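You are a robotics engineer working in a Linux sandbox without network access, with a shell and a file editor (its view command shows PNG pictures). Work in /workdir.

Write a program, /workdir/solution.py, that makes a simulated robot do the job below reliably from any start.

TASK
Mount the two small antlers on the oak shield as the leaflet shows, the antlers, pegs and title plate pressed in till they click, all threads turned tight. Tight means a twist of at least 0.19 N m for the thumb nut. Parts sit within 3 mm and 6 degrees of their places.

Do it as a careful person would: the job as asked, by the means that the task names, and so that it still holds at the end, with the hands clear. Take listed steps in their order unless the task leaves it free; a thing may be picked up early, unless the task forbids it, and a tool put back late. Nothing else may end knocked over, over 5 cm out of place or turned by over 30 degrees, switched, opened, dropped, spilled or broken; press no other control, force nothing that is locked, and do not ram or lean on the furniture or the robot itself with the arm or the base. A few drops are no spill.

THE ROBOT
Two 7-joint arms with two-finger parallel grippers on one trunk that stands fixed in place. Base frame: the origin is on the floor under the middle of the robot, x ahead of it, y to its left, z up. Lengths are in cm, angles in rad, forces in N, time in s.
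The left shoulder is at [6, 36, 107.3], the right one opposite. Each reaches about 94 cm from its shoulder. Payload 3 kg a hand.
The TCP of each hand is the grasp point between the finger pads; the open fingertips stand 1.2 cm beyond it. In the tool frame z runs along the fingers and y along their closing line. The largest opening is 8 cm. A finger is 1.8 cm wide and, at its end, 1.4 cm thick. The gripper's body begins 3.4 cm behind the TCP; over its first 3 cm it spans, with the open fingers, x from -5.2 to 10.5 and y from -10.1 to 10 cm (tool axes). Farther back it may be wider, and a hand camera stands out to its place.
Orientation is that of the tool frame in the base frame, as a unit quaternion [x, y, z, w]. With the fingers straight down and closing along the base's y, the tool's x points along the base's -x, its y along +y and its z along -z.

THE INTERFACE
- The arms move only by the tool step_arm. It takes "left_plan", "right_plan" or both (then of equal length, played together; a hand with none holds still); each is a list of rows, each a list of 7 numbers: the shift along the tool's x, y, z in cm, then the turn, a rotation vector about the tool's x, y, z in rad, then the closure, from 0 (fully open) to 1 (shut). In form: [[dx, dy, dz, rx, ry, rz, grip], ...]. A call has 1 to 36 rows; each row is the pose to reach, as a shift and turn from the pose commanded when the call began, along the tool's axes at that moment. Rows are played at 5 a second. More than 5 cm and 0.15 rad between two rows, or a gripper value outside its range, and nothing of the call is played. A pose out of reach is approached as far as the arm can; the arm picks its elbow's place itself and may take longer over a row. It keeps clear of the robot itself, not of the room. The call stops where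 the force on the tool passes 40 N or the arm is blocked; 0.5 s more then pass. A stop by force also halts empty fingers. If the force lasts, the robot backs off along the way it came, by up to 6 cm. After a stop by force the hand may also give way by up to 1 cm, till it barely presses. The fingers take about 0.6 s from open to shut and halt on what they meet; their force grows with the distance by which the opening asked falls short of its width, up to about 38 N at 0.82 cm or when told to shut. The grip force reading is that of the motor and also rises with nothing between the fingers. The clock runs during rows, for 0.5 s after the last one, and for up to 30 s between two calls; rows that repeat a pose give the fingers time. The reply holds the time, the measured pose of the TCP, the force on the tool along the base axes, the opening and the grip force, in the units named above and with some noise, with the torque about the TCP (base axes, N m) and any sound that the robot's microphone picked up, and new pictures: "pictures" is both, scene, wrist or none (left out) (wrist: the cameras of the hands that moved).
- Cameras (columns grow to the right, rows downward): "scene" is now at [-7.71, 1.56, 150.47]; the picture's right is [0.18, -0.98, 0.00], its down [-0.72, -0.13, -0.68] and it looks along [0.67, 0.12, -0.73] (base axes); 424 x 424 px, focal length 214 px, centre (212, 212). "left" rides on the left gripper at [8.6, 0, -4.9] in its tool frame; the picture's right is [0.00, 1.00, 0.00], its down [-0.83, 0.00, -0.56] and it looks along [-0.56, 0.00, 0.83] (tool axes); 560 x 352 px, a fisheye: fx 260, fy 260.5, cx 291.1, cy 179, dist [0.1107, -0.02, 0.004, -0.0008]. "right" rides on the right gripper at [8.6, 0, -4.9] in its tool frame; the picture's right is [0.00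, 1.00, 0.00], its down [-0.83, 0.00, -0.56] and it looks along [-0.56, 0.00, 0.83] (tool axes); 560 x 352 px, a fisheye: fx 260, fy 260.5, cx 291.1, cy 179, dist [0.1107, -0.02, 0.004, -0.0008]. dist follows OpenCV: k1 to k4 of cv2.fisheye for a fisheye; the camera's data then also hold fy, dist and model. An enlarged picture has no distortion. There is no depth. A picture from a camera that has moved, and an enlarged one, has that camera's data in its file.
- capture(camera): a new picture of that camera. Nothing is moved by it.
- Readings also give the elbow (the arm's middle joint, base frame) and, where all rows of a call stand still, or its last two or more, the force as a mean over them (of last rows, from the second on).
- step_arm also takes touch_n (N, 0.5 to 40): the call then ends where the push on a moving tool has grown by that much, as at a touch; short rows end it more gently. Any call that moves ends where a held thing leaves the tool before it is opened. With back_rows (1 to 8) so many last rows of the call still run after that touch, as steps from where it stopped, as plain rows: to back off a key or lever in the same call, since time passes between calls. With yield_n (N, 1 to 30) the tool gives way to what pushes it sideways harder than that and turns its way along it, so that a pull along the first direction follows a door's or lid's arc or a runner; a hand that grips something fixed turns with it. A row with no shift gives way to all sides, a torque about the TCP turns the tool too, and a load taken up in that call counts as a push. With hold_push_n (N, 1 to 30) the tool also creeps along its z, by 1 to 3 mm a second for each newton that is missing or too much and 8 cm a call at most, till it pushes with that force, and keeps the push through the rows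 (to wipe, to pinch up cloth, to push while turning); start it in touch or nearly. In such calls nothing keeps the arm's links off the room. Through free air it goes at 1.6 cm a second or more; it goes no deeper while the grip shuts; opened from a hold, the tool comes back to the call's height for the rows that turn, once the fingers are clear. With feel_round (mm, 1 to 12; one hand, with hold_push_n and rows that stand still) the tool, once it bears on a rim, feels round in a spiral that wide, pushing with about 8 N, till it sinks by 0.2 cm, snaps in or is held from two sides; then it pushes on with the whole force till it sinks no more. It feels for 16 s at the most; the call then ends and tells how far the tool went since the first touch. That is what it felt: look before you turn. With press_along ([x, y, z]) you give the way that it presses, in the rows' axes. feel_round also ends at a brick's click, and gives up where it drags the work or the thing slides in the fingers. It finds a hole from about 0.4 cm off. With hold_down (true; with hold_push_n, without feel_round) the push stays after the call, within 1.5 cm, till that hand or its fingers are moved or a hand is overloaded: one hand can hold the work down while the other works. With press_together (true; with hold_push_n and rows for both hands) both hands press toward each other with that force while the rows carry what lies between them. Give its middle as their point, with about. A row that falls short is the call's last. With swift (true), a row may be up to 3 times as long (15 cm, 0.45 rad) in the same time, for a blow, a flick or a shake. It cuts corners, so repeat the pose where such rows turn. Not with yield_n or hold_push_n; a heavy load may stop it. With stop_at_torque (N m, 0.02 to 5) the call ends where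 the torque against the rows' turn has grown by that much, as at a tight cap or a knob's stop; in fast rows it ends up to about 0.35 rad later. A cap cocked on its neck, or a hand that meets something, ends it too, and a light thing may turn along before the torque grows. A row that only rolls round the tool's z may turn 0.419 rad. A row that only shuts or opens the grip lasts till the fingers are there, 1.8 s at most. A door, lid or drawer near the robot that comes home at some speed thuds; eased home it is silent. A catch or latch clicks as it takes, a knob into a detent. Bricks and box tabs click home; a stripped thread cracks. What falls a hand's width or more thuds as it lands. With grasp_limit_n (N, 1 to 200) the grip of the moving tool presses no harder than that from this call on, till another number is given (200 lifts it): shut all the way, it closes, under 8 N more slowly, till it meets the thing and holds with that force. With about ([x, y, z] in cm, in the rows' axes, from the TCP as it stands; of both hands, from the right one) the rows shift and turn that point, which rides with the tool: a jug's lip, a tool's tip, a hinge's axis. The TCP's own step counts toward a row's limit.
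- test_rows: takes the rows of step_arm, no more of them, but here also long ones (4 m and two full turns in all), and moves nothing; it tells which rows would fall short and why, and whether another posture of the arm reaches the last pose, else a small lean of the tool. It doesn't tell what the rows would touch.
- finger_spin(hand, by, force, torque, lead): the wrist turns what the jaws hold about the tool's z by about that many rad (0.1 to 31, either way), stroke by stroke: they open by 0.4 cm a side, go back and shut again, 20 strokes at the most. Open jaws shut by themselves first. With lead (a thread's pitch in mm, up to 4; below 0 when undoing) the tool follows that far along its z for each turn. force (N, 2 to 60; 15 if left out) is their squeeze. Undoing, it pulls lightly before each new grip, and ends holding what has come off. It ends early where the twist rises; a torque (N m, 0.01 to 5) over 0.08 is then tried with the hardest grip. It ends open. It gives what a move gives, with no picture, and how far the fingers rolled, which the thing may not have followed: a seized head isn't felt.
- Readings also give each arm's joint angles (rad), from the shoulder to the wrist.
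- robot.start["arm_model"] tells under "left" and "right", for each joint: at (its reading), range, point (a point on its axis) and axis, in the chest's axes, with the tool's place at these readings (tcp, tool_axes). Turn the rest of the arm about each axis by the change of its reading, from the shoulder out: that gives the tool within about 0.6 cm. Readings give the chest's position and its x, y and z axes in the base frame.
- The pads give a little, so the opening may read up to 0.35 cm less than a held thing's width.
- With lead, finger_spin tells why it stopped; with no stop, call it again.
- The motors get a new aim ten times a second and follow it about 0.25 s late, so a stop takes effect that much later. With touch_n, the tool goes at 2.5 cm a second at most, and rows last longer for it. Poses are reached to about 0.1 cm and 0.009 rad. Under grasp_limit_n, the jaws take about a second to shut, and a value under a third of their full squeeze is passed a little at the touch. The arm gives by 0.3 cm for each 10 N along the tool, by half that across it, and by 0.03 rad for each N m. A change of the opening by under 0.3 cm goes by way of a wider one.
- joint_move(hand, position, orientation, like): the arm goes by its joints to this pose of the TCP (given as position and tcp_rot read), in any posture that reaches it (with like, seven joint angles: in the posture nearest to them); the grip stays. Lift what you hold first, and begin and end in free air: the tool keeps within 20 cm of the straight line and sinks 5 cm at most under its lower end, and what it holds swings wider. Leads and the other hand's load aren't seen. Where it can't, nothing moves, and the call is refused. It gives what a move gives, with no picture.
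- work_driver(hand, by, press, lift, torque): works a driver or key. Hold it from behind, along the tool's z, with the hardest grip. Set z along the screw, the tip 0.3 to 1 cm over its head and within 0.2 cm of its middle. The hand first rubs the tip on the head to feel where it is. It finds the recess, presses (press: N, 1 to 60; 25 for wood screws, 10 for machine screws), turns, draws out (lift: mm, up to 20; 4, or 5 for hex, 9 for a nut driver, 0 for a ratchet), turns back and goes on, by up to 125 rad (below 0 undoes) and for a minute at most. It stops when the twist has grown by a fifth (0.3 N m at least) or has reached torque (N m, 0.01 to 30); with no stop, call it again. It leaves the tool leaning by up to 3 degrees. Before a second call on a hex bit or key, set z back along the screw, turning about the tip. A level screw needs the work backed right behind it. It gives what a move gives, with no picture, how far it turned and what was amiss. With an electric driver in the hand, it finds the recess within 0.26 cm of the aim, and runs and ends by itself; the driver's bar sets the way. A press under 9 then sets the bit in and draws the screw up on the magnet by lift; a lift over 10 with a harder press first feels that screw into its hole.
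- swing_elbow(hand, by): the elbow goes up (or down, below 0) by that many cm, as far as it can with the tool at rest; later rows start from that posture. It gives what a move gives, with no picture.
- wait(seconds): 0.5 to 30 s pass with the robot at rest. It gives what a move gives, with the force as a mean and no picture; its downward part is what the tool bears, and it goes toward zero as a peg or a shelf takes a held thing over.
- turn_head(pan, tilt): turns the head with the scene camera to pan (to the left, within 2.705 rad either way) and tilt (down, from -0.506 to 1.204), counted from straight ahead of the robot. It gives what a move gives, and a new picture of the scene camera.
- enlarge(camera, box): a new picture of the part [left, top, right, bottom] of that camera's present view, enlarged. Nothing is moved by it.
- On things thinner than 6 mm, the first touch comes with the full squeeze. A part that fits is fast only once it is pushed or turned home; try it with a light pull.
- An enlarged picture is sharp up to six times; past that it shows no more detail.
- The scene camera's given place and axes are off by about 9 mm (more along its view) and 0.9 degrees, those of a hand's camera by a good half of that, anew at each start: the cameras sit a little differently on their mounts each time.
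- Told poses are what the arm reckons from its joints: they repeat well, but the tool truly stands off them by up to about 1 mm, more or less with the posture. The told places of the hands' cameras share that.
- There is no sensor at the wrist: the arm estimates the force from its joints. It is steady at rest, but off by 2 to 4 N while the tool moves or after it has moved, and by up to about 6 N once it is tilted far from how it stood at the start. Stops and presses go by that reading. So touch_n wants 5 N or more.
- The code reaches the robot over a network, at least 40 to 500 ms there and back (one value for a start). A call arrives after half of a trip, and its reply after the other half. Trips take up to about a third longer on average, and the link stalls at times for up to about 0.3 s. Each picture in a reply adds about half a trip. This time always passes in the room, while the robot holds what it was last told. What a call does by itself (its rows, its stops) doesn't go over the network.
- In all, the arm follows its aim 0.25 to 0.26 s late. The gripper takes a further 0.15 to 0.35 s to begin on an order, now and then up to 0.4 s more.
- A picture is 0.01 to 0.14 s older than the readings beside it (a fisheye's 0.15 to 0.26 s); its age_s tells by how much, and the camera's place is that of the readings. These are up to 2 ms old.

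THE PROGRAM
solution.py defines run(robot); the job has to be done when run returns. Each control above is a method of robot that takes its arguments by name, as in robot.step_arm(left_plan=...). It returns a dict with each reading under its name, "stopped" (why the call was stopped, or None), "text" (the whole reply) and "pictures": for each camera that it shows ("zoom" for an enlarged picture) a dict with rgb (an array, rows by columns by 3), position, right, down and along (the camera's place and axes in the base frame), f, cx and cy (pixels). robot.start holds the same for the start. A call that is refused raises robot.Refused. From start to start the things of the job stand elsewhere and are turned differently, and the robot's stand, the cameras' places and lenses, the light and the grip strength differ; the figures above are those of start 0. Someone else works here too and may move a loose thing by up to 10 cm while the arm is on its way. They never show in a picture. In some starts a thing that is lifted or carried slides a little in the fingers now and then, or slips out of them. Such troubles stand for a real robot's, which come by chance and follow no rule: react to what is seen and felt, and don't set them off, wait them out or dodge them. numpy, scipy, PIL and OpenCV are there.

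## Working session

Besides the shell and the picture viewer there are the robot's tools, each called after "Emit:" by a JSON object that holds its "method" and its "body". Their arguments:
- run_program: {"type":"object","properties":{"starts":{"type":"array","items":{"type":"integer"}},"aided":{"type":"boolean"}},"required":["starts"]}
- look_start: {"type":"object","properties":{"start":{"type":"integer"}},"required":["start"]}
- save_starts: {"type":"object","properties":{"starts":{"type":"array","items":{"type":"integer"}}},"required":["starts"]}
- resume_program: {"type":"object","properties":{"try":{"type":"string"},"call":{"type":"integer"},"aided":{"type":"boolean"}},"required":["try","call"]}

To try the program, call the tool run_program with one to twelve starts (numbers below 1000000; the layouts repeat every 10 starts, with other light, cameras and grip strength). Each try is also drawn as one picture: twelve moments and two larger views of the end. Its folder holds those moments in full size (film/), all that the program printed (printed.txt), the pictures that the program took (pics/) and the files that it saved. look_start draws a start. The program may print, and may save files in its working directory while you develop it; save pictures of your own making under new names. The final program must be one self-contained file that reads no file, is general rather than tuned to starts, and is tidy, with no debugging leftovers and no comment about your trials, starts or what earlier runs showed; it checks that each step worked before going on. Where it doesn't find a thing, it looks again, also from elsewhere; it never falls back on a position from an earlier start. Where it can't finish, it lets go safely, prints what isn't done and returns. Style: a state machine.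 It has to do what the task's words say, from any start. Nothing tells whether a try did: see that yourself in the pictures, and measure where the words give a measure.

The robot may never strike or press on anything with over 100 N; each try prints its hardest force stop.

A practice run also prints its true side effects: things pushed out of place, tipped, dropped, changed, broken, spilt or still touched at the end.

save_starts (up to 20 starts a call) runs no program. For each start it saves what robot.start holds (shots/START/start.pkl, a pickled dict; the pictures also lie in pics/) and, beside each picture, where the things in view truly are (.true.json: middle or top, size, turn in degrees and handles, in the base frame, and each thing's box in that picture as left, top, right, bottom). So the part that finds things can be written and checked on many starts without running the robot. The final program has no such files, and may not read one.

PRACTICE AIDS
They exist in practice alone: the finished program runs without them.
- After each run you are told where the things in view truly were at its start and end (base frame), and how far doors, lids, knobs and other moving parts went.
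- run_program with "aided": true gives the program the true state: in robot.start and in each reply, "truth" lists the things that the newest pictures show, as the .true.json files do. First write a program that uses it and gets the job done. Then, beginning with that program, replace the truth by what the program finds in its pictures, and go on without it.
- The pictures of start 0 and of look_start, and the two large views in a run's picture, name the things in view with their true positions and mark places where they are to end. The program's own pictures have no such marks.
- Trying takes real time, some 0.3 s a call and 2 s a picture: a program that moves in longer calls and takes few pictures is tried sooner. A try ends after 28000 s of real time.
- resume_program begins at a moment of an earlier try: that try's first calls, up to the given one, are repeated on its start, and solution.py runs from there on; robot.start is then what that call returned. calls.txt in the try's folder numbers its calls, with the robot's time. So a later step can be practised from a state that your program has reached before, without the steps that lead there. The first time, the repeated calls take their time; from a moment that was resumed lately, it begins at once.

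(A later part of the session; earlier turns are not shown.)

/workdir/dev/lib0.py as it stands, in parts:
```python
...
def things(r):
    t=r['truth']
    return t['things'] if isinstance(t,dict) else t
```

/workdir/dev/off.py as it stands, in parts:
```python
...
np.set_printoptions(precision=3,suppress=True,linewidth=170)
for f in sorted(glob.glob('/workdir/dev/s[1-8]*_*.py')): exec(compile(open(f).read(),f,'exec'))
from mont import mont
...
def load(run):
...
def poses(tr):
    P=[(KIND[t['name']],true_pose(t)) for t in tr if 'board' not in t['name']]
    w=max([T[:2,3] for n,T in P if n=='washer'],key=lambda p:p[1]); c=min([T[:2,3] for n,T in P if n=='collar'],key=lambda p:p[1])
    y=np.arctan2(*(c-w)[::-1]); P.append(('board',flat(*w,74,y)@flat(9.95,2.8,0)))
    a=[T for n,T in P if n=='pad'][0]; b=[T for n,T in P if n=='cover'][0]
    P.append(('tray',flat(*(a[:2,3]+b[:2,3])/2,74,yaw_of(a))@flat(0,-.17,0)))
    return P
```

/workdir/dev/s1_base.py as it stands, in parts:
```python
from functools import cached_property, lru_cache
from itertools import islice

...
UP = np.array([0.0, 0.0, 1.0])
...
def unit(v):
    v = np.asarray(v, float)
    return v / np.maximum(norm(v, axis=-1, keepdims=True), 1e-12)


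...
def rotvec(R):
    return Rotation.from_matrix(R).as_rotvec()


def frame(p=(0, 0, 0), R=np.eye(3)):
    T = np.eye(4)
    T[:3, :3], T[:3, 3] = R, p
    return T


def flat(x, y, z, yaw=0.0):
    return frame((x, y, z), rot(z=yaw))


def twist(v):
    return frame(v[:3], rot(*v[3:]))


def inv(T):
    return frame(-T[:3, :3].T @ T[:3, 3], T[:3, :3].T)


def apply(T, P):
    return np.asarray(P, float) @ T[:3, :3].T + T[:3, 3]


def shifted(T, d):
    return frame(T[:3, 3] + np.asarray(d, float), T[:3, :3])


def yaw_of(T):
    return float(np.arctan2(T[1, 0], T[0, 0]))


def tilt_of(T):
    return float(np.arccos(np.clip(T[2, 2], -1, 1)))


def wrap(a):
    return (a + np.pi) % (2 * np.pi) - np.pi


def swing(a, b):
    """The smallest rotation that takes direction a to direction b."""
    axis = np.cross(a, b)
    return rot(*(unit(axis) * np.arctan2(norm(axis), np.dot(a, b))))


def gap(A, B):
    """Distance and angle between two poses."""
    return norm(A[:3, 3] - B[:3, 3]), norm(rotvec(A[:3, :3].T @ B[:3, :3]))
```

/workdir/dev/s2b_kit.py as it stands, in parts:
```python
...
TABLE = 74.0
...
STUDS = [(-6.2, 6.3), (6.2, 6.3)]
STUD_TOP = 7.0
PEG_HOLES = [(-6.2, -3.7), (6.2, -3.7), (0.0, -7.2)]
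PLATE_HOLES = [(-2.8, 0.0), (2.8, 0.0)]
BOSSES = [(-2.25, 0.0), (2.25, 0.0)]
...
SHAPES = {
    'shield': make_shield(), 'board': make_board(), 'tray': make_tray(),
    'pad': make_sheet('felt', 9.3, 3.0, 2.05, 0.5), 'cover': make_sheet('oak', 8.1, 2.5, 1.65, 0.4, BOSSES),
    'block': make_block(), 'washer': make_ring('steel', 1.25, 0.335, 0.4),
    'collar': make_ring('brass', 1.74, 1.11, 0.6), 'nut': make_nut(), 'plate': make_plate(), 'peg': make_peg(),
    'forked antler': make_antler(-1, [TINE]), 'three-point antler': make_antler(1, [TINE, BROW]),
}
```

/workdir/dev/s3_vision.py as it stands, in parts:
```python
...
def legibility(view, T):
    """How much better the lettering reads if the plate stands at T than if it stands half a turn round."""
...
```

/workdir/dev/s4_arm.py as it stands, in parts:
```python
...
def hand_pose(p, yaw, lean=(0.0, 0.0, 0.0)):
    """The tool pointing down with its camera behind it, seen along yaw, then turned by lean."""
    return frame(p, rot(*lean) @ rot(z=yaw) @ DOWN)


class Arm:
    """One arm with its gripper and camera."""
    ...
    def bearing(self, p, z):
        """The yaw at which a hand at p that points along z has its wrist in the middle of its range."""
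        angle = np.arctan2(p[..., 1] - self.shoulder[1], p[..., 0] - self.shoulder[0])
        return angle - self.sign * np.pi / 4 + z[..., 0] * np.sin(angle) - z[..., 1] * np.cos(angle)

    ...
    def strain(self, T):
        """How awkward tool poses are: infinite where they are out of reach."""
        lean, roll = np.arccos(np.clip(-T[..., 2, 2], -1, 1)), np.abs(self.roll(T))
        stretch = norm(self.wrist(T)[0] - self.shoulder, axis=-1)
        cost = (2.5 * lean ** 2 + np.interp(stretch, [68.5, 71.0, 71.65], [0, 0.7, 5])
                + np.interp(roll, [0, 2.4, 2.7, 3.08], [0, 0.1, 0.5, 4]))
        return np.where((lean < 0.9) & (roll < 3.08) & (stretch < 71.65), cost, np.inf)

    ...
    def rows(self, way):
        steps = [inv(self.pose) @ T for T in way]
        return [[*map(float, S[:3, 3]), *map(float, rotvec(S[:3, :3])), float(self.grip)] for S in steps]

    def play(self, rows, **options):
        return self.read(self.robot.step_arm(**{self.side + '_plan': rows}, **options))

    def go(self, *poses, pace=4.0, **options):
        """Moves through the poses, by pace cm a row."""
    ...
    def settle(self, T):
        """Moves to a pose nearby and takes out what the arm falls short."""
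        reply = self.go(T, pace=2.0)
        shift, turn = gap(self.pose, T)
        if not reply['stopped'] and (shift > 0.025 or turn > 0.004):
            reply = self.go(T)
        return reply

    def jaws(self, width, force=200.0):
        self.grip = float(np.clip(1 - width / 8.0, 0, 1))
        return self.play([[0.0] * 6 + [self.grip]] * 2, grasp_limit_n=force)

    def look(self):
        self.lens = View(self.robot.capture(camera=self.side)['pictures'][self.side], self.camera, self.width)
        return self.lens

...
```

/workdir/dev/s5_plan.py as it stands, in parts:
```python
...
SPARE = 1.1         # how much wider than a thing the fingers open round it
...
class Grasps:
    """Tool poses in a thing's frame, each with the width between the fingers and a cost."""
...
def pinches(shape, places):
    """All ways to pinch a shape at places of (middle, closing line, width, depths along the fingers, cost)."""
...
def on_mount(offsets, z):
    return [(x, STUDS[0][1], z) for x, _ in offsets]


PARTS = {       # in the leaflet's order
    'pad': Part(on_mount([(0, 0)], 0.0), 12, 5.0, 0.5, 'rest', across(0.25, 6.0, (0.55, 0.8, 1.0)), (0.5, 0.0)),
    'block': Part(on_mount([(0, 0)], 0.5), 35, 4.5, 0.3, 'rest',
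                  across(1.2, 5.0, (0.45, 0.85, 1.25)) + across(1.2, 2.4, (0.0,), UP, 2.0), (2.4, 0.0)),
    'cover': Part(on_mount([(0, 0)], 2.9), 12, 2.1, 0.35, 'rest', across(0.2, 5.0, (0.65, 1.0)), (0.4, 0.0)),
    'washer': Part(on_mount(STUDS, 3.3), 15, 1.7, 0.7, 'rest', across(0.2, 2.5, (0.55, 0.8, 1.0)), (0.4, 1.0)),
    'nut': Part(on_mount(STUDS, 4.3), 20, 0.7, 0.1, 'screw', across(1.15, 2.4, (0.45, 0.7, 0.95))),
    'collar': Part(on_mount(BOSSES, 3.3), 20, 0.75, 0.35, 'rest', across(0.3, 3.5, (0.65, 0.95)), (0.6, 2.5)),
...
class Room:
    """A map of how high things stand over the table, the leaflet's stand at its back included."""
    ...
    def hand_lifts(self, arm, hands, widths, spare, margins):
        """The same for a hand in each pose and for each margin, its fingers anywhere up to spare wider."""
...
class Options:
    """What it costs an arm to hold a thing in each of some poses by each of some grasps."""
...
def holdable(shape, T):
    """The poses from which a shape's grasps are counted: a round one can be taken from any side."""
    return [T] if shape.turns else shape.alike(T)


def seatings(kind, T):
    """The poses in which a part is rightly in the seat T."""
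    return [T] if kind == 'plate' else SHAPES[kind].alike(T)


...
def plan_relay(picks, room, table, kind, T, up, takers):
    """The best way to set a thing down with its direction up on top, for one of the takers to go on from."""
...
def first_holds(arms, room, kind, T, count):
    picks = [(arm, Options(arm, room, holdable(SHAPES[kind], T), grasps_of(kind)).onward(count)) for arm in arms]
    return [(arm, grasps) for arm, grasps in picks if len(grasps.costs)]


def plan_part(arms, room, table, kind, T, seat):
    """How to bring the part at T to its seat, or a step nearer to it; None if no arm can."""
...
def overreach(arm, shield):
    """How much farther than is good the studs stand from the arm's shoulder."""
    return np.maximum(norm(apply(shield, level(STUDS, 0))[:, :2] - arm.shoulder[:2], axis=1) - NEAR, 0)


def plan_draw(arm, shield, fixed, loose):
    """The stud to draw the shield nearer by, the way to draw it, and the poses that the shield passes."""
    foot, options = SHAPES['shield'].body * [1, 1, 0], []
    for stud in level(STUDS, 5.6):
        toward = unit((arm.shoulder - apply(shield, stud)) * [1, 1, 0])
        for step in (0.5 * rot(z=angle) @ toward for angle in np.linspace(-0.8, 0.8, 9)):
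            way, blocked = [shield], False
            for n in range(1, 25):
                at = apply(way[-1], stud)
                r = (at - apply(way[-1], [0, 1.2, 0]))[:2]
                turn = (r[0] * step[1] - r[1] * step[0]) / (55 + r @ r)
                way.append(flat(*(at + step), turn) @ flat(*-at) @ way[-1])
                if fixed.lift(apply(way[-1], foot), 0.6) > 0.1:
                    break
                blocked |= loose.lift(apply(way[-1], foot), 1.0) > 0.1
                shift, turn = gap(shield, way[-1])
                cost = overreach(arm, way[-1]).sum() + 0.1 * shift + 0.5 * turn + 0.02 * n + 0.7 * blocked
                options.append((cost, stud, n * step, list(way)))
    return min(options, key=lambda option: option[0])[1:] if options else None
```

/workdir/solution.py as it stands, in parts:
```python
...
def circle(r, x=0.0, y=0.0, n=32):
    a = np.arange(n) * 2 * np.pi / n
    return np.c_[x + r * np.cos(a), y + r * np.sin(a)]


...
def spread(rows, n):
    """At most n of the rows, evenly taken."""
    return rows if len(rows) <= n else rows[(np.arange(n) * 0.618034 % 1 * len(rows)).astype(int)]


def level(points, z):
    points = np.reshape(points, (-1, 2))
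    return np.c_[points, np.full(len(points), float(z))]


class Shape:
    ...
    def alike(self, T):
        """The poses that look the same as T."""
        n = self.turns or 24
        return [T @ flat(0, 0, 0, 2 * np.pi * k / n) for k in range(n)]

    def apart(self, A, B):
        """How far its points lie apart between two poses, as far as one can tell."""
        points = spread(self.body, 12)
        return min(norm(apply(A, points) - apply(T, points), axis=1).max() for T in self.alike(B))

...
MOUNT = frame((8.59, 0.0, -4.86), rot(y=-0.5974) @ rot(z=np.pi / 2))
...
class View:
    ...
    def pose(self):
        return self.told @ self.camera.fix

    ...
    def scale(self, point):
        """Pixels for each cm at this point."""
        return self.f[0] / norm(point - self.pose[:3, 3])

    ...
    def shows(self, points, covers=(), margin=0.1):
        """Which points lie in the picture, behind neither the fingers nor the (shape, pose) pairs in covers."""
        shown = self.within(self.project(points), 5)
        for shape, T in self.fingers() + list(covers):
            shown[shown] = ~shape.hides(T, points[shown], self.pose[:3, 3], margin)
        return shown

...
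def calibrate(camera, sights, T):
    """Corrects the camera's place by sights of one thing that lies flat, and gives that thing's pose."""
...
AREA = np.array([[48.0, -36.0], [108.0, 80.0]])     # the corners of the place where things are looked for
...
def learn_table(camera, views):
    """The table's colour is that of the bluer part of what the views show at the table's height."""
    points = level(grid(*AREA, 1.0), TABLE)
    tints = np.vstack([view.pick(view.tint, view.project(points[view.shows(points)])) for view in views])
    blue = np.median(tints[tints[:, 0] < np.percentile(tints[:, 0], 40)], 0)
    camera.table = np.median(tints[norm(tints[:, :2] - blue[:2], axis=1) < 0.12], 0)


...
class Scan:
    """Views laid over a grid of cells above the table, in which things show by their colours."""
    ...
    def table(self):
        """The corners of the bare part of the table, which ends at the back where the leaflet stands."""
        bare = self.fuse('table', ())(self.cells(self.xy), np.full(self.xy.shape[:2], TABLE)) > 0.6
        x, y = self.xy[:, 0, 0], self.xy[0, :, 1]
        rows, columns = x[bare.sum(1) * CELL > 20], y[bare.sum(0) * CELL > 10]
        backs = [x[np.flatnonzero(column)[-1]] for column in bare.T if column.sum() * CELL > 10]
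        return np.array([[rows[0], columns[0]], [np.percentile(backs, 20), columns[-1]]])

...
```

```bash
cd /workdir/dev && cat > s6_bench.py <<'E'


# ---------------------------------------------------------------- the bench

KIT = ['shield', 'board', 'block', 'forked antler', 'three-point antler', 'pad', 'cover', 'tray', 'plate',
       'collar', 'collar', 'nut', 'nut', 'washer', 'washer', 'peg', 'peg', 'peg']     # large things first
GOOD = 0.62         # the share of a thing's edges that must agree with a picture


class Trouble(Exception):
    """A step did not go as it should."""


class Thing:
    def __init__(self, kind):
        self.kind, self.shape = kind, SHAPES[kind]
        self.pose = None            # where it was last seen
        self.known = False          # whether it is taken to be there still
        self.seat = None            # its pose on the shield, once it is mounted
        self.legible = 0.0          # for the plate: how sure it is that its lettering runs along its x

    @property
    def middle(self):
        return apply(self.pose, self.shape.middle)

    def read(self, view):
        """Turns the plate's pose half round if its lettering says so, and tells whether it did."""
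        if self.kind != 'plate' or unit(view.pose[:3, 3] - self.middle) @ self.pose[:3, 2] < 0.3:
            return False
        self.legible += legibility(view, self.pose) * min(1.0, view.scale(self.middle) / 12)
        if self.legible >= 0:
            return False
        self.pose, self.legible = self.pose @ flat(0, 0, 0, np.pi), -self.legible
        return True


def backed(hand, by):
    return hand @ flat(0, 0, -by)


class Bench:
    """The arms, and what is known of the things on the table."""

    def __init__(self, robot):
        self.arms = [Arm(robot, side, robot.start) for side in ('left', 'right')]
        self.things = [Thing(kind) for kind in KIT]
        self.shield, self.board = self.things[:2]
        self.table = AREA

    def covers(self, *but):
        return [(thing.shape, thing.pose) for thing in self.things if thing.known and thing not in but]

    def room(self, *but):
        return Room(self.covers(*but), self.table[1, 0])

    def mounted(self):
        return [thing for thing in self.things if thing.seat is not None]

    def loose(self):
        return [thing for thing in self.things if thing.seat is None and thing.kind in PARTS]

    def put(self, thing, T):
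        thing.pose, thing.known = T, True
        for part in self.mounted() if thing is self.shield else ():
            part.pose = T @ part.seat

    # moving

    def travel(self, arm, goal, load=None):
        """Brings the hand, and the thing load in it, over all that stands in the way to the pose goal."""
        for other in self.arms:
            if other is not arm:
                self.park(other)
        self.cruise(arm, goal, load)

    def cruise(self, arm, goal, load=None):
        room, way = self.room(load), np.array([arm.pose] + arm.way([goal], 2.0))
        lifts = room.hand_lifts(arm, way, np.full(len(way), min(arm.width, 8.0)), 3.0, (1.6,))[0] + 1.5
        if load:
            held = apply(inv(arm.pose) @ load.pose, load.shape.body)
            lifts = np.maximum(lifts, room.lift(np.array([apply(T, held) for T in way]), 2.0) + 1.5)
        height = (way[:, 2, 3] + lifts).max()
        corners = [shifted(T, max(height - T[2, 3], 0) * UP) for T in (arm.pose, goal)] if lifts.max() > 0 else []
        stops = [T for T, end in zip(corners, (arm.pose, goal)) if gap(T, end)[0] > 0.1]
        stopped = arm.go(*stops, goal, pace=3.0 if load else 4.5)['stopped']
        if stopped:
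            raise Trouble(stopped)
        if gap(arm.pose, goal)[0] > 0.3 or gap(arm.pose, goal)[1] > 0.03:
            arm.settle(goal)

    def park(self, arm):
        home = hand_pose(arm.shoulder + [36.0, 0.0, -4.0], 0.0)
        if gap(arm.pose, home)[0] > 3:
            self.cruise(arm, home)

    def peer(self, arm, point, distance, yaw, lean=0.0):
        """A picture of the point from that far off, the hand turned to yaw and leaning as much as its reach asks."""
        side = np.cross(unit((point - arm.shoulder) * [1, 1, 0]), UP)
        for turn, more in product((0.0, 0.4, -0.4), (0.0, 0.15, 0.3, 0.45, 0.6)):
            T = hand_pose((0, 0, 0), yaw + turn, min(lean + more, 0.7) * side)
            T = shifted(T, point - apply(T @ MOUNT, [0, 0, distance]))
            T = shifted(T, max(self.room().hand_lifts(arm, T[None], np.array([8.0]), 0, (1.6,)).item() + 2, 0) * UP)
            if arm.strain(T) < 2.5:
                arm.grip = 0.0
                self.travel(arm, T)
                return [arm.look()]
        return []

    # seeing

    def riders(self, thing):
        return [(part.shape, part.seat) for part in self.mounted()] if thing is self.shield else []

    def match(self, thing, T, views, span, sigma, step=0.2, pivot=None):
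        but = [thing, *self.mounted()] if thing is self.shield else [thing]
        return fit(thing.shape, T, views, span, sigma, pivot, self.covers(*but), step, self.riders(thing))

    def locate(self, thing, view):
        """Measures anew where a thing lies that is about where it was; tells whether the view shows it."""
        turn = 0.0 if not thing.shape.turns and tilt_of(thing.pose) < 0.3 else 0.05 + 0.3 / thing.shape.radius
        sigma = [0.5, 0.5, 0.08, 0.004, 0.004, 0.1] if thing is self.shield else [0.5, 0.5, 0.04, 0.015, 0.015, turn]
        best = self.match(thing, thing.pose, [view], [0.3, 0.3, 0, 0, 0, 0.2 * turn], sigma)
        if best.match < 0.8:
            wide = self.match(thing, thing.pose, [view], [1.6, 1.6, 0, 0, 0, 1.5 * turn], sigma)
            best = wide if wide.match > best.match + 0.05 else best
        if best.match > GOOD and best.seen > 0.2:
            self.put(thing, lying(best.pose, TABLE) if thing is self.shield else best.pose)
            return best
        return None

    def find(self, thing, scan, anyhow=False):
        """Looks for a thing in a scan, lying as usual or anyhow; tells whether it is there."""
        shape, but = thing.shape, [thing, *self.mounted()] if thing is self.shield else [thing]
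        covers, turn = self.covers(*but), 0.12 * (shape.turns > 0 or anyhow)
        if thing.kind == 'tray':
            guesses = [(0.5, flat(*sheet.pose[:2, 3], TABLE, yaw_of(sheet.pose)) @ flat(0, y, 0))
                       for sheet in self.things if sheet.kind in ('pad', 'cover') and sheet.known for y in (-4.5, 4.5)]
        else:
            guesses = scan.guesses(shape, covers, shape.ups if anyhow else shape.ups[:1],
                                   (0, 1.6) if thing.kind in ('pad', 'cover') else (0,), 8 if anyhow else 4)
        found = []
        for score, T in guesses:
            points = apply(T, spread(shape.body, 20))
            views = sorted(scan.views, key=lambda view: -view.shows(points, covers).mean() * view.scale(T[:3, 3]))[:4]
            best = self.match(thing, T, views, [0.8, 0.8, 0, 0, 0, turn], [1, 1, 0.05, 0.01, 0.01, 0.2], 0.25)
            if thing.kind in PARTS and (anyhow or thing.kind == 'plate' or 'antler' in thing.kind):
                free = self.match(thing, best.pose, views, [0.6, 0.6, 0.9, 0, 0, 0], [1, 1, 0.6, 0.1, 0.1, 0.2], 0.25)
                if anyhow and free.match < 0.85:
                    free = self.match(thing, free.pose, views, [0.3, 0.3, 0.3, 0.3, 0.3, 0], [1, 1, 1, 0.3, 0.3, 0.3], 0.25)
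                best = free if free.match > best.match + 0.03 else best
            if best.match > GOOD and best.seen > 0.3:
                found.append((score + best.match, best.pose, views))
        if found:
            _, T, views = max(found, key=lambda entry: entry[0])
            self.put(thing, T if thing.kind in PARTS else lying(T, TABLE))
            thing.legible = 0.0
            for view in views:
                thing.read(view)
        return bool(found)

    def sweep(self, arm, turn=0.0):
        """Pictures of the arm's side of the table: a row from the near edge, then a row from farther out."""
        ys = arm.shoulder[1] + np.array([-22.0, 0.0, 22.0] if arm.sign > 0 else [40.0, 18.0])
        spots = [((71.0, y, TABLE), 36.0, turn, 0.0) for y in ys]
        spots += [((77.0, y, TABLE), 34.0, turn + np.pi, 0.5) for y in ys[::-1]]
        return [view for point, *rest in spots for view in self.peer(arm, np.array(point), *rest)]

    def adjust(self, arm, thing, views):
        """Finds how the arm's camera sits by looking at a flat thing from all round; gives the new views."""
        start = arm.bearing(thing.middle, -UP)
        close = [view for turn in (-2.3, -0.8, 0.7, 2.2) for view in self.peer(arm, thing.middle, 20.0, start + turn)]
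        for span in ([1.5, 1.5, 1.2, 0, 0, 0.05], [0] * 6):
            fits = [self.match(thing, thing.pose, [view], span, [1, 1, 1, 0.02, 0.02, 0.05], 0.3) for view in views + close]
            fits = [f for f in fits if f.seen > 0.5 and f.match > 0.45]
            if len(fits) < 3:
                raise Trouble(f'the {thing.kind} shows too badly to check the camera by')
            thing.pose = calibrate(arm.camera, [f.sights[0] for f in fits], thing.pose)
        if np.median([gap(f.pose, thing.pose)[0] for f in fits[-3:]]) > 0.2:
            raise Trouble(f'the pictures of the {thing.kind} disagree')
        return close

    def survey(self, turn):
        """Sets up both cameras and finds all that can be seen."""
        views = []
        for arm, mark in zip(self.arms, (self.shield, self.board)):
            own = self.sweep(arm, turn)
            learn_table(arm.camera, own)
            if not self.find(mark, Scan(own, AREA)):
                raise Trouble(f'no {mark.kind} is to be seen')
            views += own + self.adjust(arm, mark, own)
        self.table = Scan(views, AREA).table()
        scan = Scan(views, self.table + [[-1], [1]])
        for thing in self.things[2:]:
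            self.find(thing, scan)

    def search(self, thing):
        """Looks for a missing thing: round where it was last seen, then all over the table, twice."""
        thing.known = False
        if thing.pose is not None:
            point = np.r_[np.clip(thing.middle[:2], *(self.table + [[4], [-4]])), TABLE + 1]
            arm = min(self.arms, key=lambda arm: norm(arm.shoulder - point))
            start = arm.bearing(point, -UP)
            views = [view for turn in (2.0, 0.0, -2.0) for view in self.peer(arm, point, 25.0, start + turn)]
            box = np.clip(point[:2] + [[-24], [24]], *(self.table + [[-1], [1]]))
            if views and self.find(thing, Scan(views, box), True):
                return True
        for turn in (0.0, 1.3):
            views = [view for arm in self.arms for view in self.sweep(arm, turn)]
            if self.find(thing, Scan(views, self.table + [[-1], [1]]), True):
                return True
        return False

    def recheck(self, view, near):
        """Marks as missing the loose things beside the thing near that the view should show but does not."""
        for thing in self.loose():
            if thing.known and thing is not near and norm(thing.middle - near.middle) < 12 + thing.shape.radius:
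                still = self.match(thing, thing.pose, [view], [0.4, 0.4, 0, 0, 0, 0], [0.5, 0.5, 0.1, 0.02, 0.02, 0.05])
                thing.known = still.match > 0.35 or still.seen < 0.85
E
cat > s7_job.py <<'E'


# ---------------------------------------------------------------- the job

TIGHT = 0.25        # N m; the nuts need 0.19
TRIES = 9           # plans for each part


class Job:
    """The state machine. Each state is a method that gives the next state, or None at the end."""

    def __init__(self, robot):
        self.robot, self.bench = robot, Bench(robot)
        self.steps = [(kind, seat) for kind, part in PARTS.items() for seat in part.seats]
        self.tries = 0
        self.surveyed = False
        self.thing = self.plan = self.arm = None
        self.grasp = None           # the tool's pose in the frame of the thing, while that is held
        self.clicked = False

    def run(self):
        state = self.survey
        while state:
            try:
                state = state()
            except (Trouble, self.robot.Refused) as trouble:
                print(f'{state.__name__}: {trouble}')
                self.tries += 1
                state = None if state == self.finish else self.recover if self.tries < TRIES else self.finish

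    @property
    def part(self):
        return PARTS[self.steps[0][0]]

    @property
    def seat(self):
        return self.bench.shield.pose @ self.steps[0][1]

    # deciding

    def survey(self):
        for thing in self.bench.things:
            thing.known = False
        self.bench.survey(0.5 * self.tries)
        self.surveyed, self.tries = True, 0
        return self.choose

    def choose(self):
        bench, left = self.bench, self.bench.arms[0]
        if not self.steps or self.tries >= TRIES:
            return self.finish
        kind, self.clicked = self.steps[0][0], False
        for thing in [bench.shield] + bench.loose():
            if not thing.known and not bench.search(thing):
                print(f'the {thing.kind} is nowhere to be seen')
                if thing is bench.shield or thing.kind == kind:
                    return self.finish
        screwing = any(kind == 'nut' for kind, _ in self.steps)
        if overreach(left, bench.shield.pose).max() > (0.6 if screwing else 3.0):
            return self.draw
        plans = [(plan_part(bench.arms, bench.room(thing), bench.table, kind, thing.pose, self.seat), thing)
                 for thing in bench.loose() if thing.kind == kind]
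        if not any(plan for plan, _ in plans):
            raise Trouble(f'no hand can bring the {kind} to its place')
        self.plan, self.thing = min((pair for pair in plans if pair[0]), key=lambda pair: pair[0].cost)
        return self.pick

    def draw(self):
        """Draws the shield nearer by a stud, so that an upright hand reaches the nuts."""
        bench, shield, arm = self.bench, self.bench.shield, self.bench.arms[0]
        self.tries += 1
        stud, shift, way = plan_draw(arm, shield.pose, bench.room(shield, *bench.mounted(), *bench.loose()),
                                     bench.room(shield, *bench.mounted()))
        swept = [(shield.shape, T) for T in way[::-2]]
        for thing in bench.loose():
            foot = level(apply(thing.pose, thing.shape.body)[:, :2], TABLE)
            if Room(swept, np.inf).lift(foot, 1.0) > 0.1:
                picks = first_holds(bench.arms, bench.room(thing), thing.kind, thing.pose, 60)
                room = Room(bench.covers(thing) + swept, bench.table[1, 0])
                self.thing, self.plan = thing, plan_relay(picks, room, bench.table, thing.kind, thing.pose,
                                                          thing.shape.ups[0], [(arm, None)])
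                if self.plan:
                    return self.pick
        nuts = [part for part in bench.mounted() if part.kind == 'nut' and norm(part.seat[:2, 3] - stud[:2]) < 1]
        places = [(stud, level(line, 0)[0], 2.4 if nuts else 0.6, (0.0, 0.4, 0.8), 0.0) for line in circle(1, n=24)[:12]]
        ends = [Options(arm, bench.room(shield, *nuts), [T], pinches(shield.shape, places), 2.0)
                for T in (shield.pose, shifted(shield.pose, shift))]
        ends[0].costs += ends[1].costs
        cost, _, k = ends[0].best()
        if not np.isfinite(cost):
            raise Trouble('the shield is out of reach')
        self.thing, self.arm = shield, arm
        grasps = ends[0].grasps
        if self.reach_for(grasps.poses[k], grasps.widths[k] + 2.0):
            arm.jaws(0.0, 30)
            arm.go(shifted(arm.pose, shift), pace=0.4, touch_n=15)
            bench.put(shield, way[-1])
            self.let_go(grasps.widths[k] + 2.0)
            shield.known = bool(bench.locate(shield, arm.look()))
        return self.choose

    # fetching

    def reach_for(self, grasp, opening):
        """Brings the open fingers round the thing, looking on the way; tells whether it lay where it was thought to."""
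        bench, arm, thing, planned = self.bench, self.arm, self.thing, self.thing.pose
        arm.aim_jaws(opening)
        bench.travel(arm, backed(planned @ grasp, 9.0))
        for back in (3.5, 0.0, None):
            view = arm.look()
            thing.known = bool(bench.locate(thing, view))
            if thing.known and back and not self.tries:
                bench.recheck(view, thing)
            turned = thing.known and thing.read(view)
            if turned or gap(planned @ grasp, thing.pose @ grasp)[0] > 0.6 or not all(
                    other.known for other in (thing, *bench.loose())):
                arm.go(backed(planned @ grasp, 9.0))
                self.tries += 1
                return False
            if back is not None:
                self.creep(backed(thing.pose @ grasp, back))
        if gap(arm.pose, thing.pose @ grasp)[0] > 0.25:
            self.creep(thing.pose @ grasp)
        return True

    def creep(self, goal):
        """Moves the hand a short way through free air, and stops at a touch."""
        for _ in range(3):
            self.arm.go(goal, pace=0.5, touch_n=8)
            if gap(self.arm.pose, goal)[0] < 0.07:
                return
        if gap(self.arm.pose, goal)[0] > 0.3:
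            raise Trouble('the hand is held up')

    def pick(self):
        thing, plan = self.thing, self.plan
        arm = self.arm = plan.arm
        options = Options(arm, self.bench.room(thing), holdable(thing.shape, thing.pose),
                          Grasps([plan.grasp], [plan.width], [0]))
        thing.pose = options.poses[options.best()[1]]
        if not self.reach_for(plan.grasp, plan.width + SPARE):
            return self.choose
        arm.jaws(0.0, PARTS[thing.kind].squeeze)
        if not -0.55 < arm.width - plan.width < 0.35:
            raise Trouble(f'the fingers did not close on the {thing.kind} as they should')
        self.grasp = plan.grasp
        return self.insert if plan.spot is None else self.set_down

    def carry(self, goal):
        """Brings the held thing to the pose goal, and gives a picture by which its place in the hand is known."""
        self.thing.pose = self.arm.pose @ inv(self.grasp)
        self.bench.travel(self.arm, goal @ self.grasp, self.thing)
        return self.eye_load()

    def eye_load(self):
        """Measures how the thing sits between the fingers, where it may have slid."""
        arm, thing, view = self.arm, self.thing, self.arm.look()
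        thing.pose, pivot = arm.pose @ inv(self.grasp), backed(arm.pose, -0.5)
        twisty = 0.08 * ('antler' in thing.kind)
        sigma = np.array([0.3, 0.06, 0.08, 0.02 + twisty, 0.1, 0.02 + twisty])
        best = fit(thing.shape, thing.pose, [view], [0.3, 0, 0.2, twisty, 0.1, twisty], sigma, pivot, step=0.12)
        if best.match < 0.8 or thing.shape.apart(best.pose, thing.pose) > 0.3:
            wide = fit(thing.shape, thing.pose, [view], [1.2, 0, 1.2, 2 * twisty, 0.5, 2 * twisty], 4 * sigma, pivot,
                       step=0.12)
            best = wide if wide.match > best.match + 0.02 else best
        if best.match < 0.5 or arm.width < self.plan.width - 0.8:
            raise Trouble(f'the {thing.kind} is not in the hand as it was')
        thing.pose = best.pose
        thing.read(view)
        self.grasp = inv(thing.pose) @ arm.pose
        return view

    def let_go(self, opening):
        self.arm.jaws(opening)
        self.grasp = None
        self.arm.go(backed(self.arm.pose, 2.0), backed(self.arm.pose, 9.0), pace=1.5)

    def set_down(self):
        """Lays the held thing on a free spot of the table, for a new grasp."""
        arm, thing, spot = self.arm, self.thing, self.plan.spot
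        self.bench.recheck(self.carry(shifted(spot, 2.5 * UP)), thing)
        if gap(thing.pose, spot)[1] > 2.5:
            spot = spot @ flat(0, 0, 0, np.pi)
        arm.settle(shifted(spot @ self.grasp, 1.0 * UP))
        arm.go(shifted(spot @ self.grasp, -0.3 * UP), pace=0.15, touch_n=5)
        thing.pose = spot
        self.let_go(self.plan.width + 0.7)
        thing.known = bool(self.bench.locate(thing, arm.look()))
        self.tries += 1
        return self.choose

    # mounting

    def seating(self):
        """The held part's pose in its seat that suits the hand, and how high over it the fingers must stop."""
        thing, seat = self.thing, self.seat
        if not thing.shape.turns:
            seat = frame(seat[:3, 3], swing(thing.pose[:3, 2], UP) @ thing.pose[:3, :3])
        options = Options(self.arm, self.bench.room(thing), seatings(thing.kind, seat),
                          Grasps([self.grasp], [self.plan.width], [0]), 0.7, self.part.drop + 0.25)
        options.costs += [[self.loyalty * gap(T, thing.pose)[1]] for T in options.poses]
        cost, i, _ = options.best()
        if not np.isfinite(cost):
            raise Trouble(f'as it is held, the {thing.kind} does not go to its place')
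        return options.poses[i], min(options.lifts[i, 0], self.part.drop)

    def line_up(self, view):
        """Brings the held part just over its seat; gives that seat and the height at which to let go."""
        arm, shield = self.arm, self.bench.shield
        for _ in range(4):
            if not self.bench.locate(shield, view):
                shield.known = False
                raise Trouble('the shield is not where it was')
            seat, lift = self.seating()
            over = shifted(seat, (self.part.entry + 0.45) * UP)
            shift, turn = gap(self.thing.pose, over)
            if shift > 2.0 or turn > 0.25:
                view = self.carry(shifted(over, 0.5 * UP))
                continue
            arm.settle(over @ self.grasp)
            if self.thing.shape.apart(self.thing.pose, shifted(seat, (self.thing.pose - seat)[2, 3] * UP)) < 0.25:
                break
            view = self.eye_load()
        return seat, lift

    def lower(self, seat, lift):
        """Lowers the part to lift over its seat, feeling for the way where it bears on a rim; gives its height."""
        arm = self.arm
        for attempt in range(4):
            height = (arm.pose @ inv(self.grasp) - seat)[2, 3]
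            if height < lift + 0.1 or attempt == 3 or attempt and self.part.ending == 'click' and height < self.part.entry - 0.5:
                return height
            if attempt == 1:
                arm.feel(8.0, 4.0)
            else:
                arm.go(shifted(arm.pose, (lift - height) * UP), pace=0.25, touch_n=6)

    def insert(self):
        arm, part = self.arm, self.part
        self.loyalty = 0.0
        view = self.carry(shifted(self.seating()[0], (part.entry + 1.0) * UP))
        self.loyalty = 2.0
        for _ in range(4):
            seat, lift = self.line_up(view)
            stages = [part.entry - 0.9, lift] if part.entry > 2 else [lift]
            for stage in stages:
                self.lower(seat, stage)
                self.bench.locate(self.bench.shield, self.eye_load())
                seat = frame(self.seat[:3, 3], seat[:3, :3])
                height = (self.thing.pose - seat)[2, 3]
                limit = part.entry - 0.4 if part.ending == 'click' else stage + 0.35
                if height > limit or self.thing.shape.apart(self.thing.pose, shifted(seat, height * UP)) > 0.6:
                    break
            else:
                return self.push_home if part.ending == 'click' else self.release
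            arm.go(shifted(arm.pose, max(part.entry + 1.0 - height, 0.7) * UP), pace=1.0)
            view = self.eye_load()
        raise Trouble(f'the {self.thing.kind} does not go into its place')

    def push(self, depth, force):
        """Pushes down by depth at the most, and listens for a click."""
        reply = self.arm.go(shifted(self.arm.pose, -depth * UP), pace=0.15, touch_n=force)
        self.clicked |= 'snap' in reply['text'] or 'click' in reply['text']

    def push_home(self):
        for force in (20, 27, 34):
            if not self.clicked:
                self.push((self.arm.pose @ inv(self.grasp) - self.seat)[2, 3] + 0.04 * force, force)
        return self.release

    def release(self):
        self.thing.pose = self.arm.pose @ inv(self.grasp)
        self.let_go(self.plan.width + 0.7)
        return self.check

    def misfit(self, view):
        """How far over its seat the part is at its highest, or None if it is not on the way to it."""
        bench, thing = self.bench, self.thing
        if not bench.locate(bench.shield, view):
            bench.shield.known = False
            return None
        seat = min(thing.shape.alike(self.seat), key=lambda T: gap(T, thing.pose)[1])
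        fits = [bench.match(thing, shifted(seat, up * UP), [view], [0, 0, span, 0, tilt, 0],
                            [0.06, 0.06, 0.5, 0.03, 0.05, 0.02], 0.1, shifted(seat, up * UP))
                for up, span, tilt in ((0, 0, 0), (self.part.entry / 2, self.part.entry / 2, 0.1))]
        best = fits[1] if fits[1].match > fits[0].match + 0.06 else fits[0]
        if best.match < 0.5:
            return None
        thing.pose = best.pose
        return (apply(best.pose, thing.shape.body) - apply(seat, thing.shape.body))[:, 2].max()

    def check(self):
        """Looks whether the part is in its seat, and presses on it with the fingertips if it stands proud."""
        part = self.part
        for attempt in range(3):
            proud = self.misfit(self.arm.look())
            if proud is None and not self.clicked:
                self.thing.known = False
                raise Trouble(f'the {self.thing.kind} is not in its place')
            if part.ending == 'screw' and proud < 0.45:
                return self.screw
            if self.clicked or part.ending == 'rest' and proud < 0.22:
                return self.done
            if attempt < 2 and part.top:
                self.press(proud)
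        raise Trouble(f'the {self.thing.kind} does not sit right')

    def press(self, proud):
        arm, (height, opening) = self.arm, self.part.top
        tips = [hand_pose(height * UP, yaw) @ twist([0, 0, 0, 0, lean, 0]) @ flat(np.clip(4 * lean, -0.8, 0.8), 0, -1.2)
                for yaw in np.arange(12) * np.pi / 6 for lean in np.arange(-0.6, 0.7, 0.15)]
        options = Options(arm, self.bench.room(self.thing), [self.seat],
                          Grasps(tips, [opening] * len(tips), [0] * len(tips)), 0.0)
        cost, _, k = options.best()
        if not np.isfinite(cost):
            raise Trouble(f'there is no room to press on the {self.thing.kind}')
        arm.jaws(opening)
        self.bench.travel(arm, shifted(options.hands[0, k], (proud + 1.0) * UP))
        self.push(proud + 2.2, 28 if self.part.ending == 'click' else 10)
        arm.go(backed(arm.pose, 9.0))
        arm.jaws(5.0)

    def screw(self):
        """Spins the nut down with an upright hand, centred anew each time, till it takes the twist asked for."""
        bench, arm, nut = self.bench, self.bench.arms[0], self.thing
        self.arm, height = arm, 1.85
        for _ in range(7):
            point = apply(self.seat, height * UP)
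            hand = hand_pose(point, arm.bearing(point, -UP))
            arm.aim_jaws(3.6)
            if gap(arm.pose, hand)[0] > 1.5:
                nut.pose = self.seat
                bench.travel(arm, backed(hand, 3.0))
            if not bench.locate(bench.shield, arm.look()):
                bench.shield.known = False
                raise Trouble('the shield is not where it was')
            self.creep(frame(apply(self.seat, height * UP), hand[:3, :3]))
            reply = arm.spin(13.0, TIGHT)
            height = max((arm.pose - self.seat)[2, 3], 1.45)
            if 'rose to the torque' in reply['text']:
                arm.go(backed(arm.pose, 9.0))
                proud = self.misfit(arm.look())
                if proud is not None and proud < -0.35:
                    return self.done
        raise Trouble('the nut does not come tight')

    def done(self):
        kind, seat = self.steps.pop(0)
        self.thing.seat = shifted(seat, -THREAD * UP) if kind == 'nut' else seat
        self.bench.put(self.bench.shield, self.bench.shield.pose)
        self.thing, self.tries = None, 0
        return self.choose

    # when things go wrong

    def holding(self):
        return self.grasp is not None and self.arm.width > self.plan.width - 0.8

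    def recover(self):
        """Lays down what the hand still holds, or else backs off and counts the thing as missing."""
        bench, arm, thing = self.bench, self.arm, self.thing
        if not self.surveyed:
            return self.survey
        if self.holding():
            thing.pose = arm.pose @ inv(self.grasp)
            held = [(arm, Grasps([self.grasp], [self.plan.width], [0]))]
            for up in thing.shape.ups:
                plan = plan_relay(held, bench.room(thing), bench.table, thing.kind, thing.pose, up, [(arm, None)])
                if plan:
                    self.plan = plan
                    return self.set_down
            self.lay_down()
        elif thing:
            if self.grasp is not None:
                thing.pose = arm.pose @ inv(self.grasp)
            self.let_go(arm.width + 1.0)
        if thing:
            thing.known = False
        return self.choose

    def lay_down(self):
        """Lowers the held thing where it is till it touches, and lets go."""
        self.arm.go(shifted(self.arm.pose, (TABLE - self.arm.pose[2, 3]) * UP), pace=0.5, touch_n=6)
        self.thing.pose = self.arm.pose @ inv(self.grasp)
        self.let_go(self.arm.width + 1.0)

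    def finish(self):
        left = [kind for kind, _ in self.steps]
        print('not mounted: ' + ', '.join(left) if left else 'all parts are mounted')
        if self.holding():
            self.lay_down()
        for arm in self.bench.arms:
            self.bench.park(arm)
        return None


def run(robot):
    Job(robot).run()
E
python3 - <<'E'
s=open('s1_base.py').read()
s=s.replace("from itertools import islice","from itertools import islice, product")
s=s.replace('''def wrap(a):''','''def lying(T, z):
    """The pose T made level at the height z."""
    return flat(T[0, 3], T[1, 3], z, yaw_of(T))


def wrap(a):''')
open('s1_base.py','w').write(s)
s=open('s5_plan.py').read()
s=s.replace("on_mount(STUDS, 4.3)","on_mount(STUDS, 3.7 + THREAD)").replace("level(STUDS, 5.6)","level(STUDS, 6.3)")
s=s.replace("""    return min(options, key=lambda option: option[0])[1:] if options else None""","""    if not options:
        raise Trouble('the shield is hemmed in')
    return min(options, key=lambda option: option[0])[1:]""")
open('s5_plan.py','w').write(s)
s=open('s2b_kit.py').read()
s=s.replace("STUD_TOP = 7.0\n","STUD_TOP = 7.0\nTHREAD = 0.6        # how far a nut has to be screwed down\n")
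open('s2b_kit.py','w').write(s)
s=open('s4_arm.py').read()
old=s[s.index("    def jaws(self"):s.index("    def look(self")]
new='''    def aim_jaws(self, width):
        """Sets the opening for the moves to come."""
        self.grip = float(np.clip(1 - width / 8.0, 0, 1))

    def jaws(self, width, force=200.0):
        self.aim_jaws(width)
        return self.play(self.rows([self.pose] * 2), grasp_limit_n=force)

    def feel(self, force, width):
        """Pushes straight down and feels round for a hole, in a spiral of that many mm."""
        down = [float(v) for v in -self.pose[2, :3]]
        return self.play(self.rows([self.pose] * 3), hold_push_n=force, feel_round=width, press_along=down)

    def spin(self, by, torque):
        reply = self.read(self.robot.finger_spin(hand=self.side, by=by, force=20, torque=torque, lead=1.0))
        self.aim_jaws(self.width)
        return reply

'''
s=s.replace(old,new)
open('s4_arm.py','w').write(s)
E
cat > dbg.py <<'E'


# ---- debugging
import pickle, time, traceback
np.set_printoptions(precision=2,suppress=True,linewidth=200)
LOG=[]; OUT=[]; DBG={'tag':'','job':None}
KIND={'oak shield':'shield','backing pad':'pad','walnut block':'block','leather cover':'cover','thick washer':'washer','brass collar':'collar','thumb nut':'nut','title plate':'plate','hanging peg':'peg','forked antler':'forked antler','three-point antler':'three-point antler'}
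_print=print
def note(*a): OUT.append(f"{DBG['R'].n:4d} "+' '.join(str(x) for x in a))
def print(*a): note('PRINT',*a); _print(DBG['R'].n,DBG['tag'],*[str(x)[:110] for x in a])
class Spy:
    def __init__(s,r): s.r=r; s.start=r.start; s.Refused=r.Refused; s.n=0; s.truth=r.start.get('truth'); s.last=r.start
    def __getattr__(s,name):
        f=getattr(s.r,name)
        def g(**k):
            j=DBG['job']
            r=f(**k); s.n+=1; s.last=r
            if r.get('truth'): s.truth=r['truth']
            for c,p in (r.get('pictures') or {}).items():
                h=k.get('camera',c); arm=[a for a in j.bench.arms if a.side==h][0]
                q=dict(p); q['rgb']=cv2.imencode('.png',p['rgb'])[1]
                LOG.append(dict(n=s.n,cam=c,hand=h,pic=q,truth=r.get('truth'),tag=DBG['tag'],width=arm.width,fits=[]))
            if name in('step_arm','finger_spin'):
                h=k.get('hand') or ('left' if 'left_plan' in k else 'right'); o={a:b for a,b in k.items() if not a.endswith('_plan') and a not in('hand','press_along')}
                extra=[l for l in r['text'].split('\n') if not l.startswith(('left_','right_','chest','head','time','left joints','right joints','taken'))]
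                if o or extra: note('   ',h[0],o,np.array(r[h+'_position']),'w',r[h+'_width'],'F',np.array(r[h+'_contact_force']),'Tz',r[h+'_ft_torque'][2],' | '.join(extra).replace('the commanded pose','cp').replace('the force on the tool changed by as much as was asked; cp now lies on the row\'s line, as far along as the tool got','TOUCH')[:230])
            return r
        return g
def snapshot(j):
    b=j.bench
    return dict(things=[(t.kind,t.pose,t.known,t.seat,t.legible) for t in b.things],table=b.table,cams=[(a.camera.fix,a.camera.table) for a in b.arms],steps=len(j.steps))
SNAP={}
def _wrap_state(name):
    f=getattr(Job,name)
    def g(self,*a,**k):
        DBG['tag']=(self.steps[0][0][:6] if self.steps else 'end')+'.'+name; t=time.time()
        if name=='choose': SNAP[DBG['R'].n]=snapshot(self)
        note('==',DBG['tag'],'tries',self.tries,'t',DBG['R'].last.get('time'))
        r=f(self,*a,**k)
        if name=='choose' and r==self.pick:
            p=self.plan; note('   plan',p.arm.side,round(p.cost,1),'w',round(p.width,2),'at',self.thing.pose[:3,3],'G',p.grasp[:3,3],p.grasp[:3,2],'spot',None if p.spot is None else p.spot[:3,3],round(time.time()-t,1),'s')
        return r
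    g.__name__=name; setattr(Job,name,g)
for _n in 'survey choose draw pick set_down insert push_home release check screw done recover finish'.split(): _wrap_state(_n)
_fit=fit
def fit(shape,T,views,span,sigma,*a,**k):
    f=_fit(shape,T,views,span,sigma,*a,**k); kind=[n for n,s in SHAPES.items() if s is shape][0]
    if len(views)==1 and LOG and not DBG['tag'].endswith('survey'):
        LOG[-1]['fits'].append((kind,T,f.pose,f.match,f.seen)); LOG[-1]['fix']=views[0].camera.fix
        c=apply(f.pose,shape.middle); tr=[t for t in (LOG[-1]['truth'] or []) if KIND.get(t['name'])==kind]; e=''
        if tr and 'antler' not in kind:
            t=min(tr,key=lambda t:norm(np.array(t['centre'])-c)); e=f"err {c-t['centre']} tilt {np.degrees(tilt_of(f.pose)):.1f}/{t['tilt']}"
        note('      fit',kind,f'm{f.match:.2f} s{f.seen:.2f} d',c-apply(T,shape.middle),np.degrees(rotvec(f.pose[:3,:3]@T[:3,:3].T)).round(1),e)
    elif len(views)>1: note('      multi',kind,f'm{f.match:.2f} s{f.seen:.2f}',f.pose[:3,3],f.pose[2,:3],round(np.degrees(yaw_of(f.pose))))
    return f
def run(robot):
    R=DBG['R']=Spy(robot); j=DBG['job']=Job(R); t=time.time()
    try:
        if RESUME:
            s=pickle.loads(RESUME); b=j.bench; b.table=s['table']; j.steps=j.steps[len(j.steps)-s['steps']:]; j.surveyed=True
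            for th,(k,p,kn,se,le) in zip(b.things,s['things']): th.pose,th.known,th.seat,th.legible=p,kn,se,le
            for a,(fx,tb) in zip(b.arms,s['cams']): a.camera.fix,a.camera.table=fx,tb; a.aim_jaws(a.width)
            R.n=s['n']; j.survey=j.choose
        if STOP_AT:
            ch=j.choose
            def choose(): return None if j.steps and j.steps[0][0]==STOP_AT else ch()
            j.choose=choose
        j.run()
    except Exception: note(traceback.format_exc()); _print(traceback.format_exc()[-900:])
    finally:
        open('trace.txt','w').write('\n'.join(OUT)+'\n'); pickle.dump(LOG,open('log.pkl','wb')); pickle.dump(SNAP,open('snap.pkl','wb')); _print('real',round(time.time()-t),'pics',len(LOG))
E
cat > mk.py <<'E'
"""mk.py [final | resume RUN N] [stop KIND]"""
import sys,glob,pickle,ast
a=sys.argv[1:]
src=''.join(open(f).read() for f in sorted(glob.glob('/workdir/dev/s[1-8]*_*.py')))
if 'final' not in a:
    res=None
    if 'resume' in a:
        i=a.index('resume'); S=pickle.load(open(f'/workdir/runs/{a[i+1]}/snap.pkl','rb')); n=int(a[i+2]); s=S[n]; s['n']=n; res=pickle.dumps(s)
    src+=f"\nRESUME={res!r}\nSTOP_AT={a[a.index('stop')+1] if 'stop' in a else None!r}\n"+open('/workdir/dev/dbg.py').read()
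    if 'extra' in a: src+=open('/workdir/dev/'+a[a.index('extra')+1]).read()
ast.parse(src); open('/workdir/solution.py','w').write(src)
E
ls s*; python3 mk.py; python3 -m pyflakes ../solution.py 2>&1 | head
```

```text
s1_base.py
s2_shapes.py
s2b_kit.py
s3_vision.py
s3b_scan.py
s4_arm.py
s5_plan.py
s6_bench.py
s7_job.py
python3.13: No module named pyflakes
```

Emit:
{"method": "run_program", "body": {"starts": [20], "aided": true}}

```text
start 20: the program ran to its end; ended at 209 s after 128 calls; force stops 0; side effects: none; picture: runs/016_start20/film.png
truly, at the start (base frame, cm): oak shield middle [70.1, 26.6, 77.5], turned 88.0 degrees; backing pad middle [61.8, 58.7, 75.8], turned -95.0 degrees; walnut block middle [78.9, 53.0, 75.7], turned -88.0 degrees; leather cover middle [70.7, 57.9, 75.8], turned -95.0 degrees; thick washer middle [64.1, 8.4, 76.5], turned -179.0 degrees; thick washer middle [64.2, 2.6, 76.5], turned -179.0 degrees; brass collar middle [64.3, -4.1, 76.6], turned -179.0 degrees; brass collar middle [64.4, -10.9, 76.6], turned -179.0 degrees; thumb nut middle [86.4, 33.6, 74.8], turned 99.0 degrees; thumb nut middle [89.4, 14.2, 74.8], turned -11.0 degrees; forked antler middle [91.3, 53.3, 74.9], turned -172.0 degrees; three-point antler middle [87.3, -5.3, 74.8], turned -8.0 degrees; title plate middle [58.5, -7.2, 74.8], turned -83.0 degrees; hanging peg middle [79.0, 8.7, 76.9], turned -63.0 degrees; hanging peg middle [56.9, 9.5, 76.9], turned -14.0 degrees; hanging peg middle [76.8, -10.3, 76.9], turned -6.0 degrees
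truly, at the end (base frame, cm): oak shield middle [70.1, 26.6, 77.5], turned 88.0 degrees; backing pad middle [61.8, 58.7, 75.8], turned -95.0 degrees; walnut block middle [78.9, 53.0, 75.7], turned -88.0 degrees; leather cover middle [70.7, 57.9, 75.8], turned -95.0 degrees; thick washer middle [64.1, 8.4, 76.5], turned -179.0 degrees; thick washer middle [64.2, 2.6, 76.5], turned -179.0 degrees; brass collar middle [64.3, -4.1, 76.6], turned -179.0 degrees; brass collar middle [64.4, -10.9, 76.6], turned -179.0 degrees; thumb nut middle [86.4, 33.6, 74.8], turned 99.0 degrees; thumb nut middle [89.4, 14.2, 74.8], turned -11.0 degrees; forked antler middle [91.3, 53.3, 74.9], turned -172.0 degrees; three-point antler middle [87.3, -5.3, 74.8], turned -8.0 degrees; title plate middle [58.5, -7.2, 74.8], turned -83.0 degrees; hanging peg middle [79.0, 8.7, 76.9], turned -63.0 degrees; hanging peg middle [56.9, 9.5, 76.9], turned -14.0 degrees; hanging peg middle [76.8, -10.3, 76.9], turned -6.0 degrees
14 pad.survey survey: no shield is to be seen
28 pad.survey survey: no shield is to be seen
42 pad.survey survey: no shield is to be seen
56 pad.survey survey: no shield is to be seen
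71 pad.survey survey: no shield is to be seen
85 pad.survey survey: no shield is to be seen
99 pad.survey survey: no shield is to be seen
113 pad.survey survey: no shield is to be seen
127 pad.survey survey: no shield is to be seen
127 pad.finish not mounted: pad, block, cover, washer, washer, nut, nut, collar, collar, plate, peg, peg, peg, forked antler,
real 154 pics 54
```

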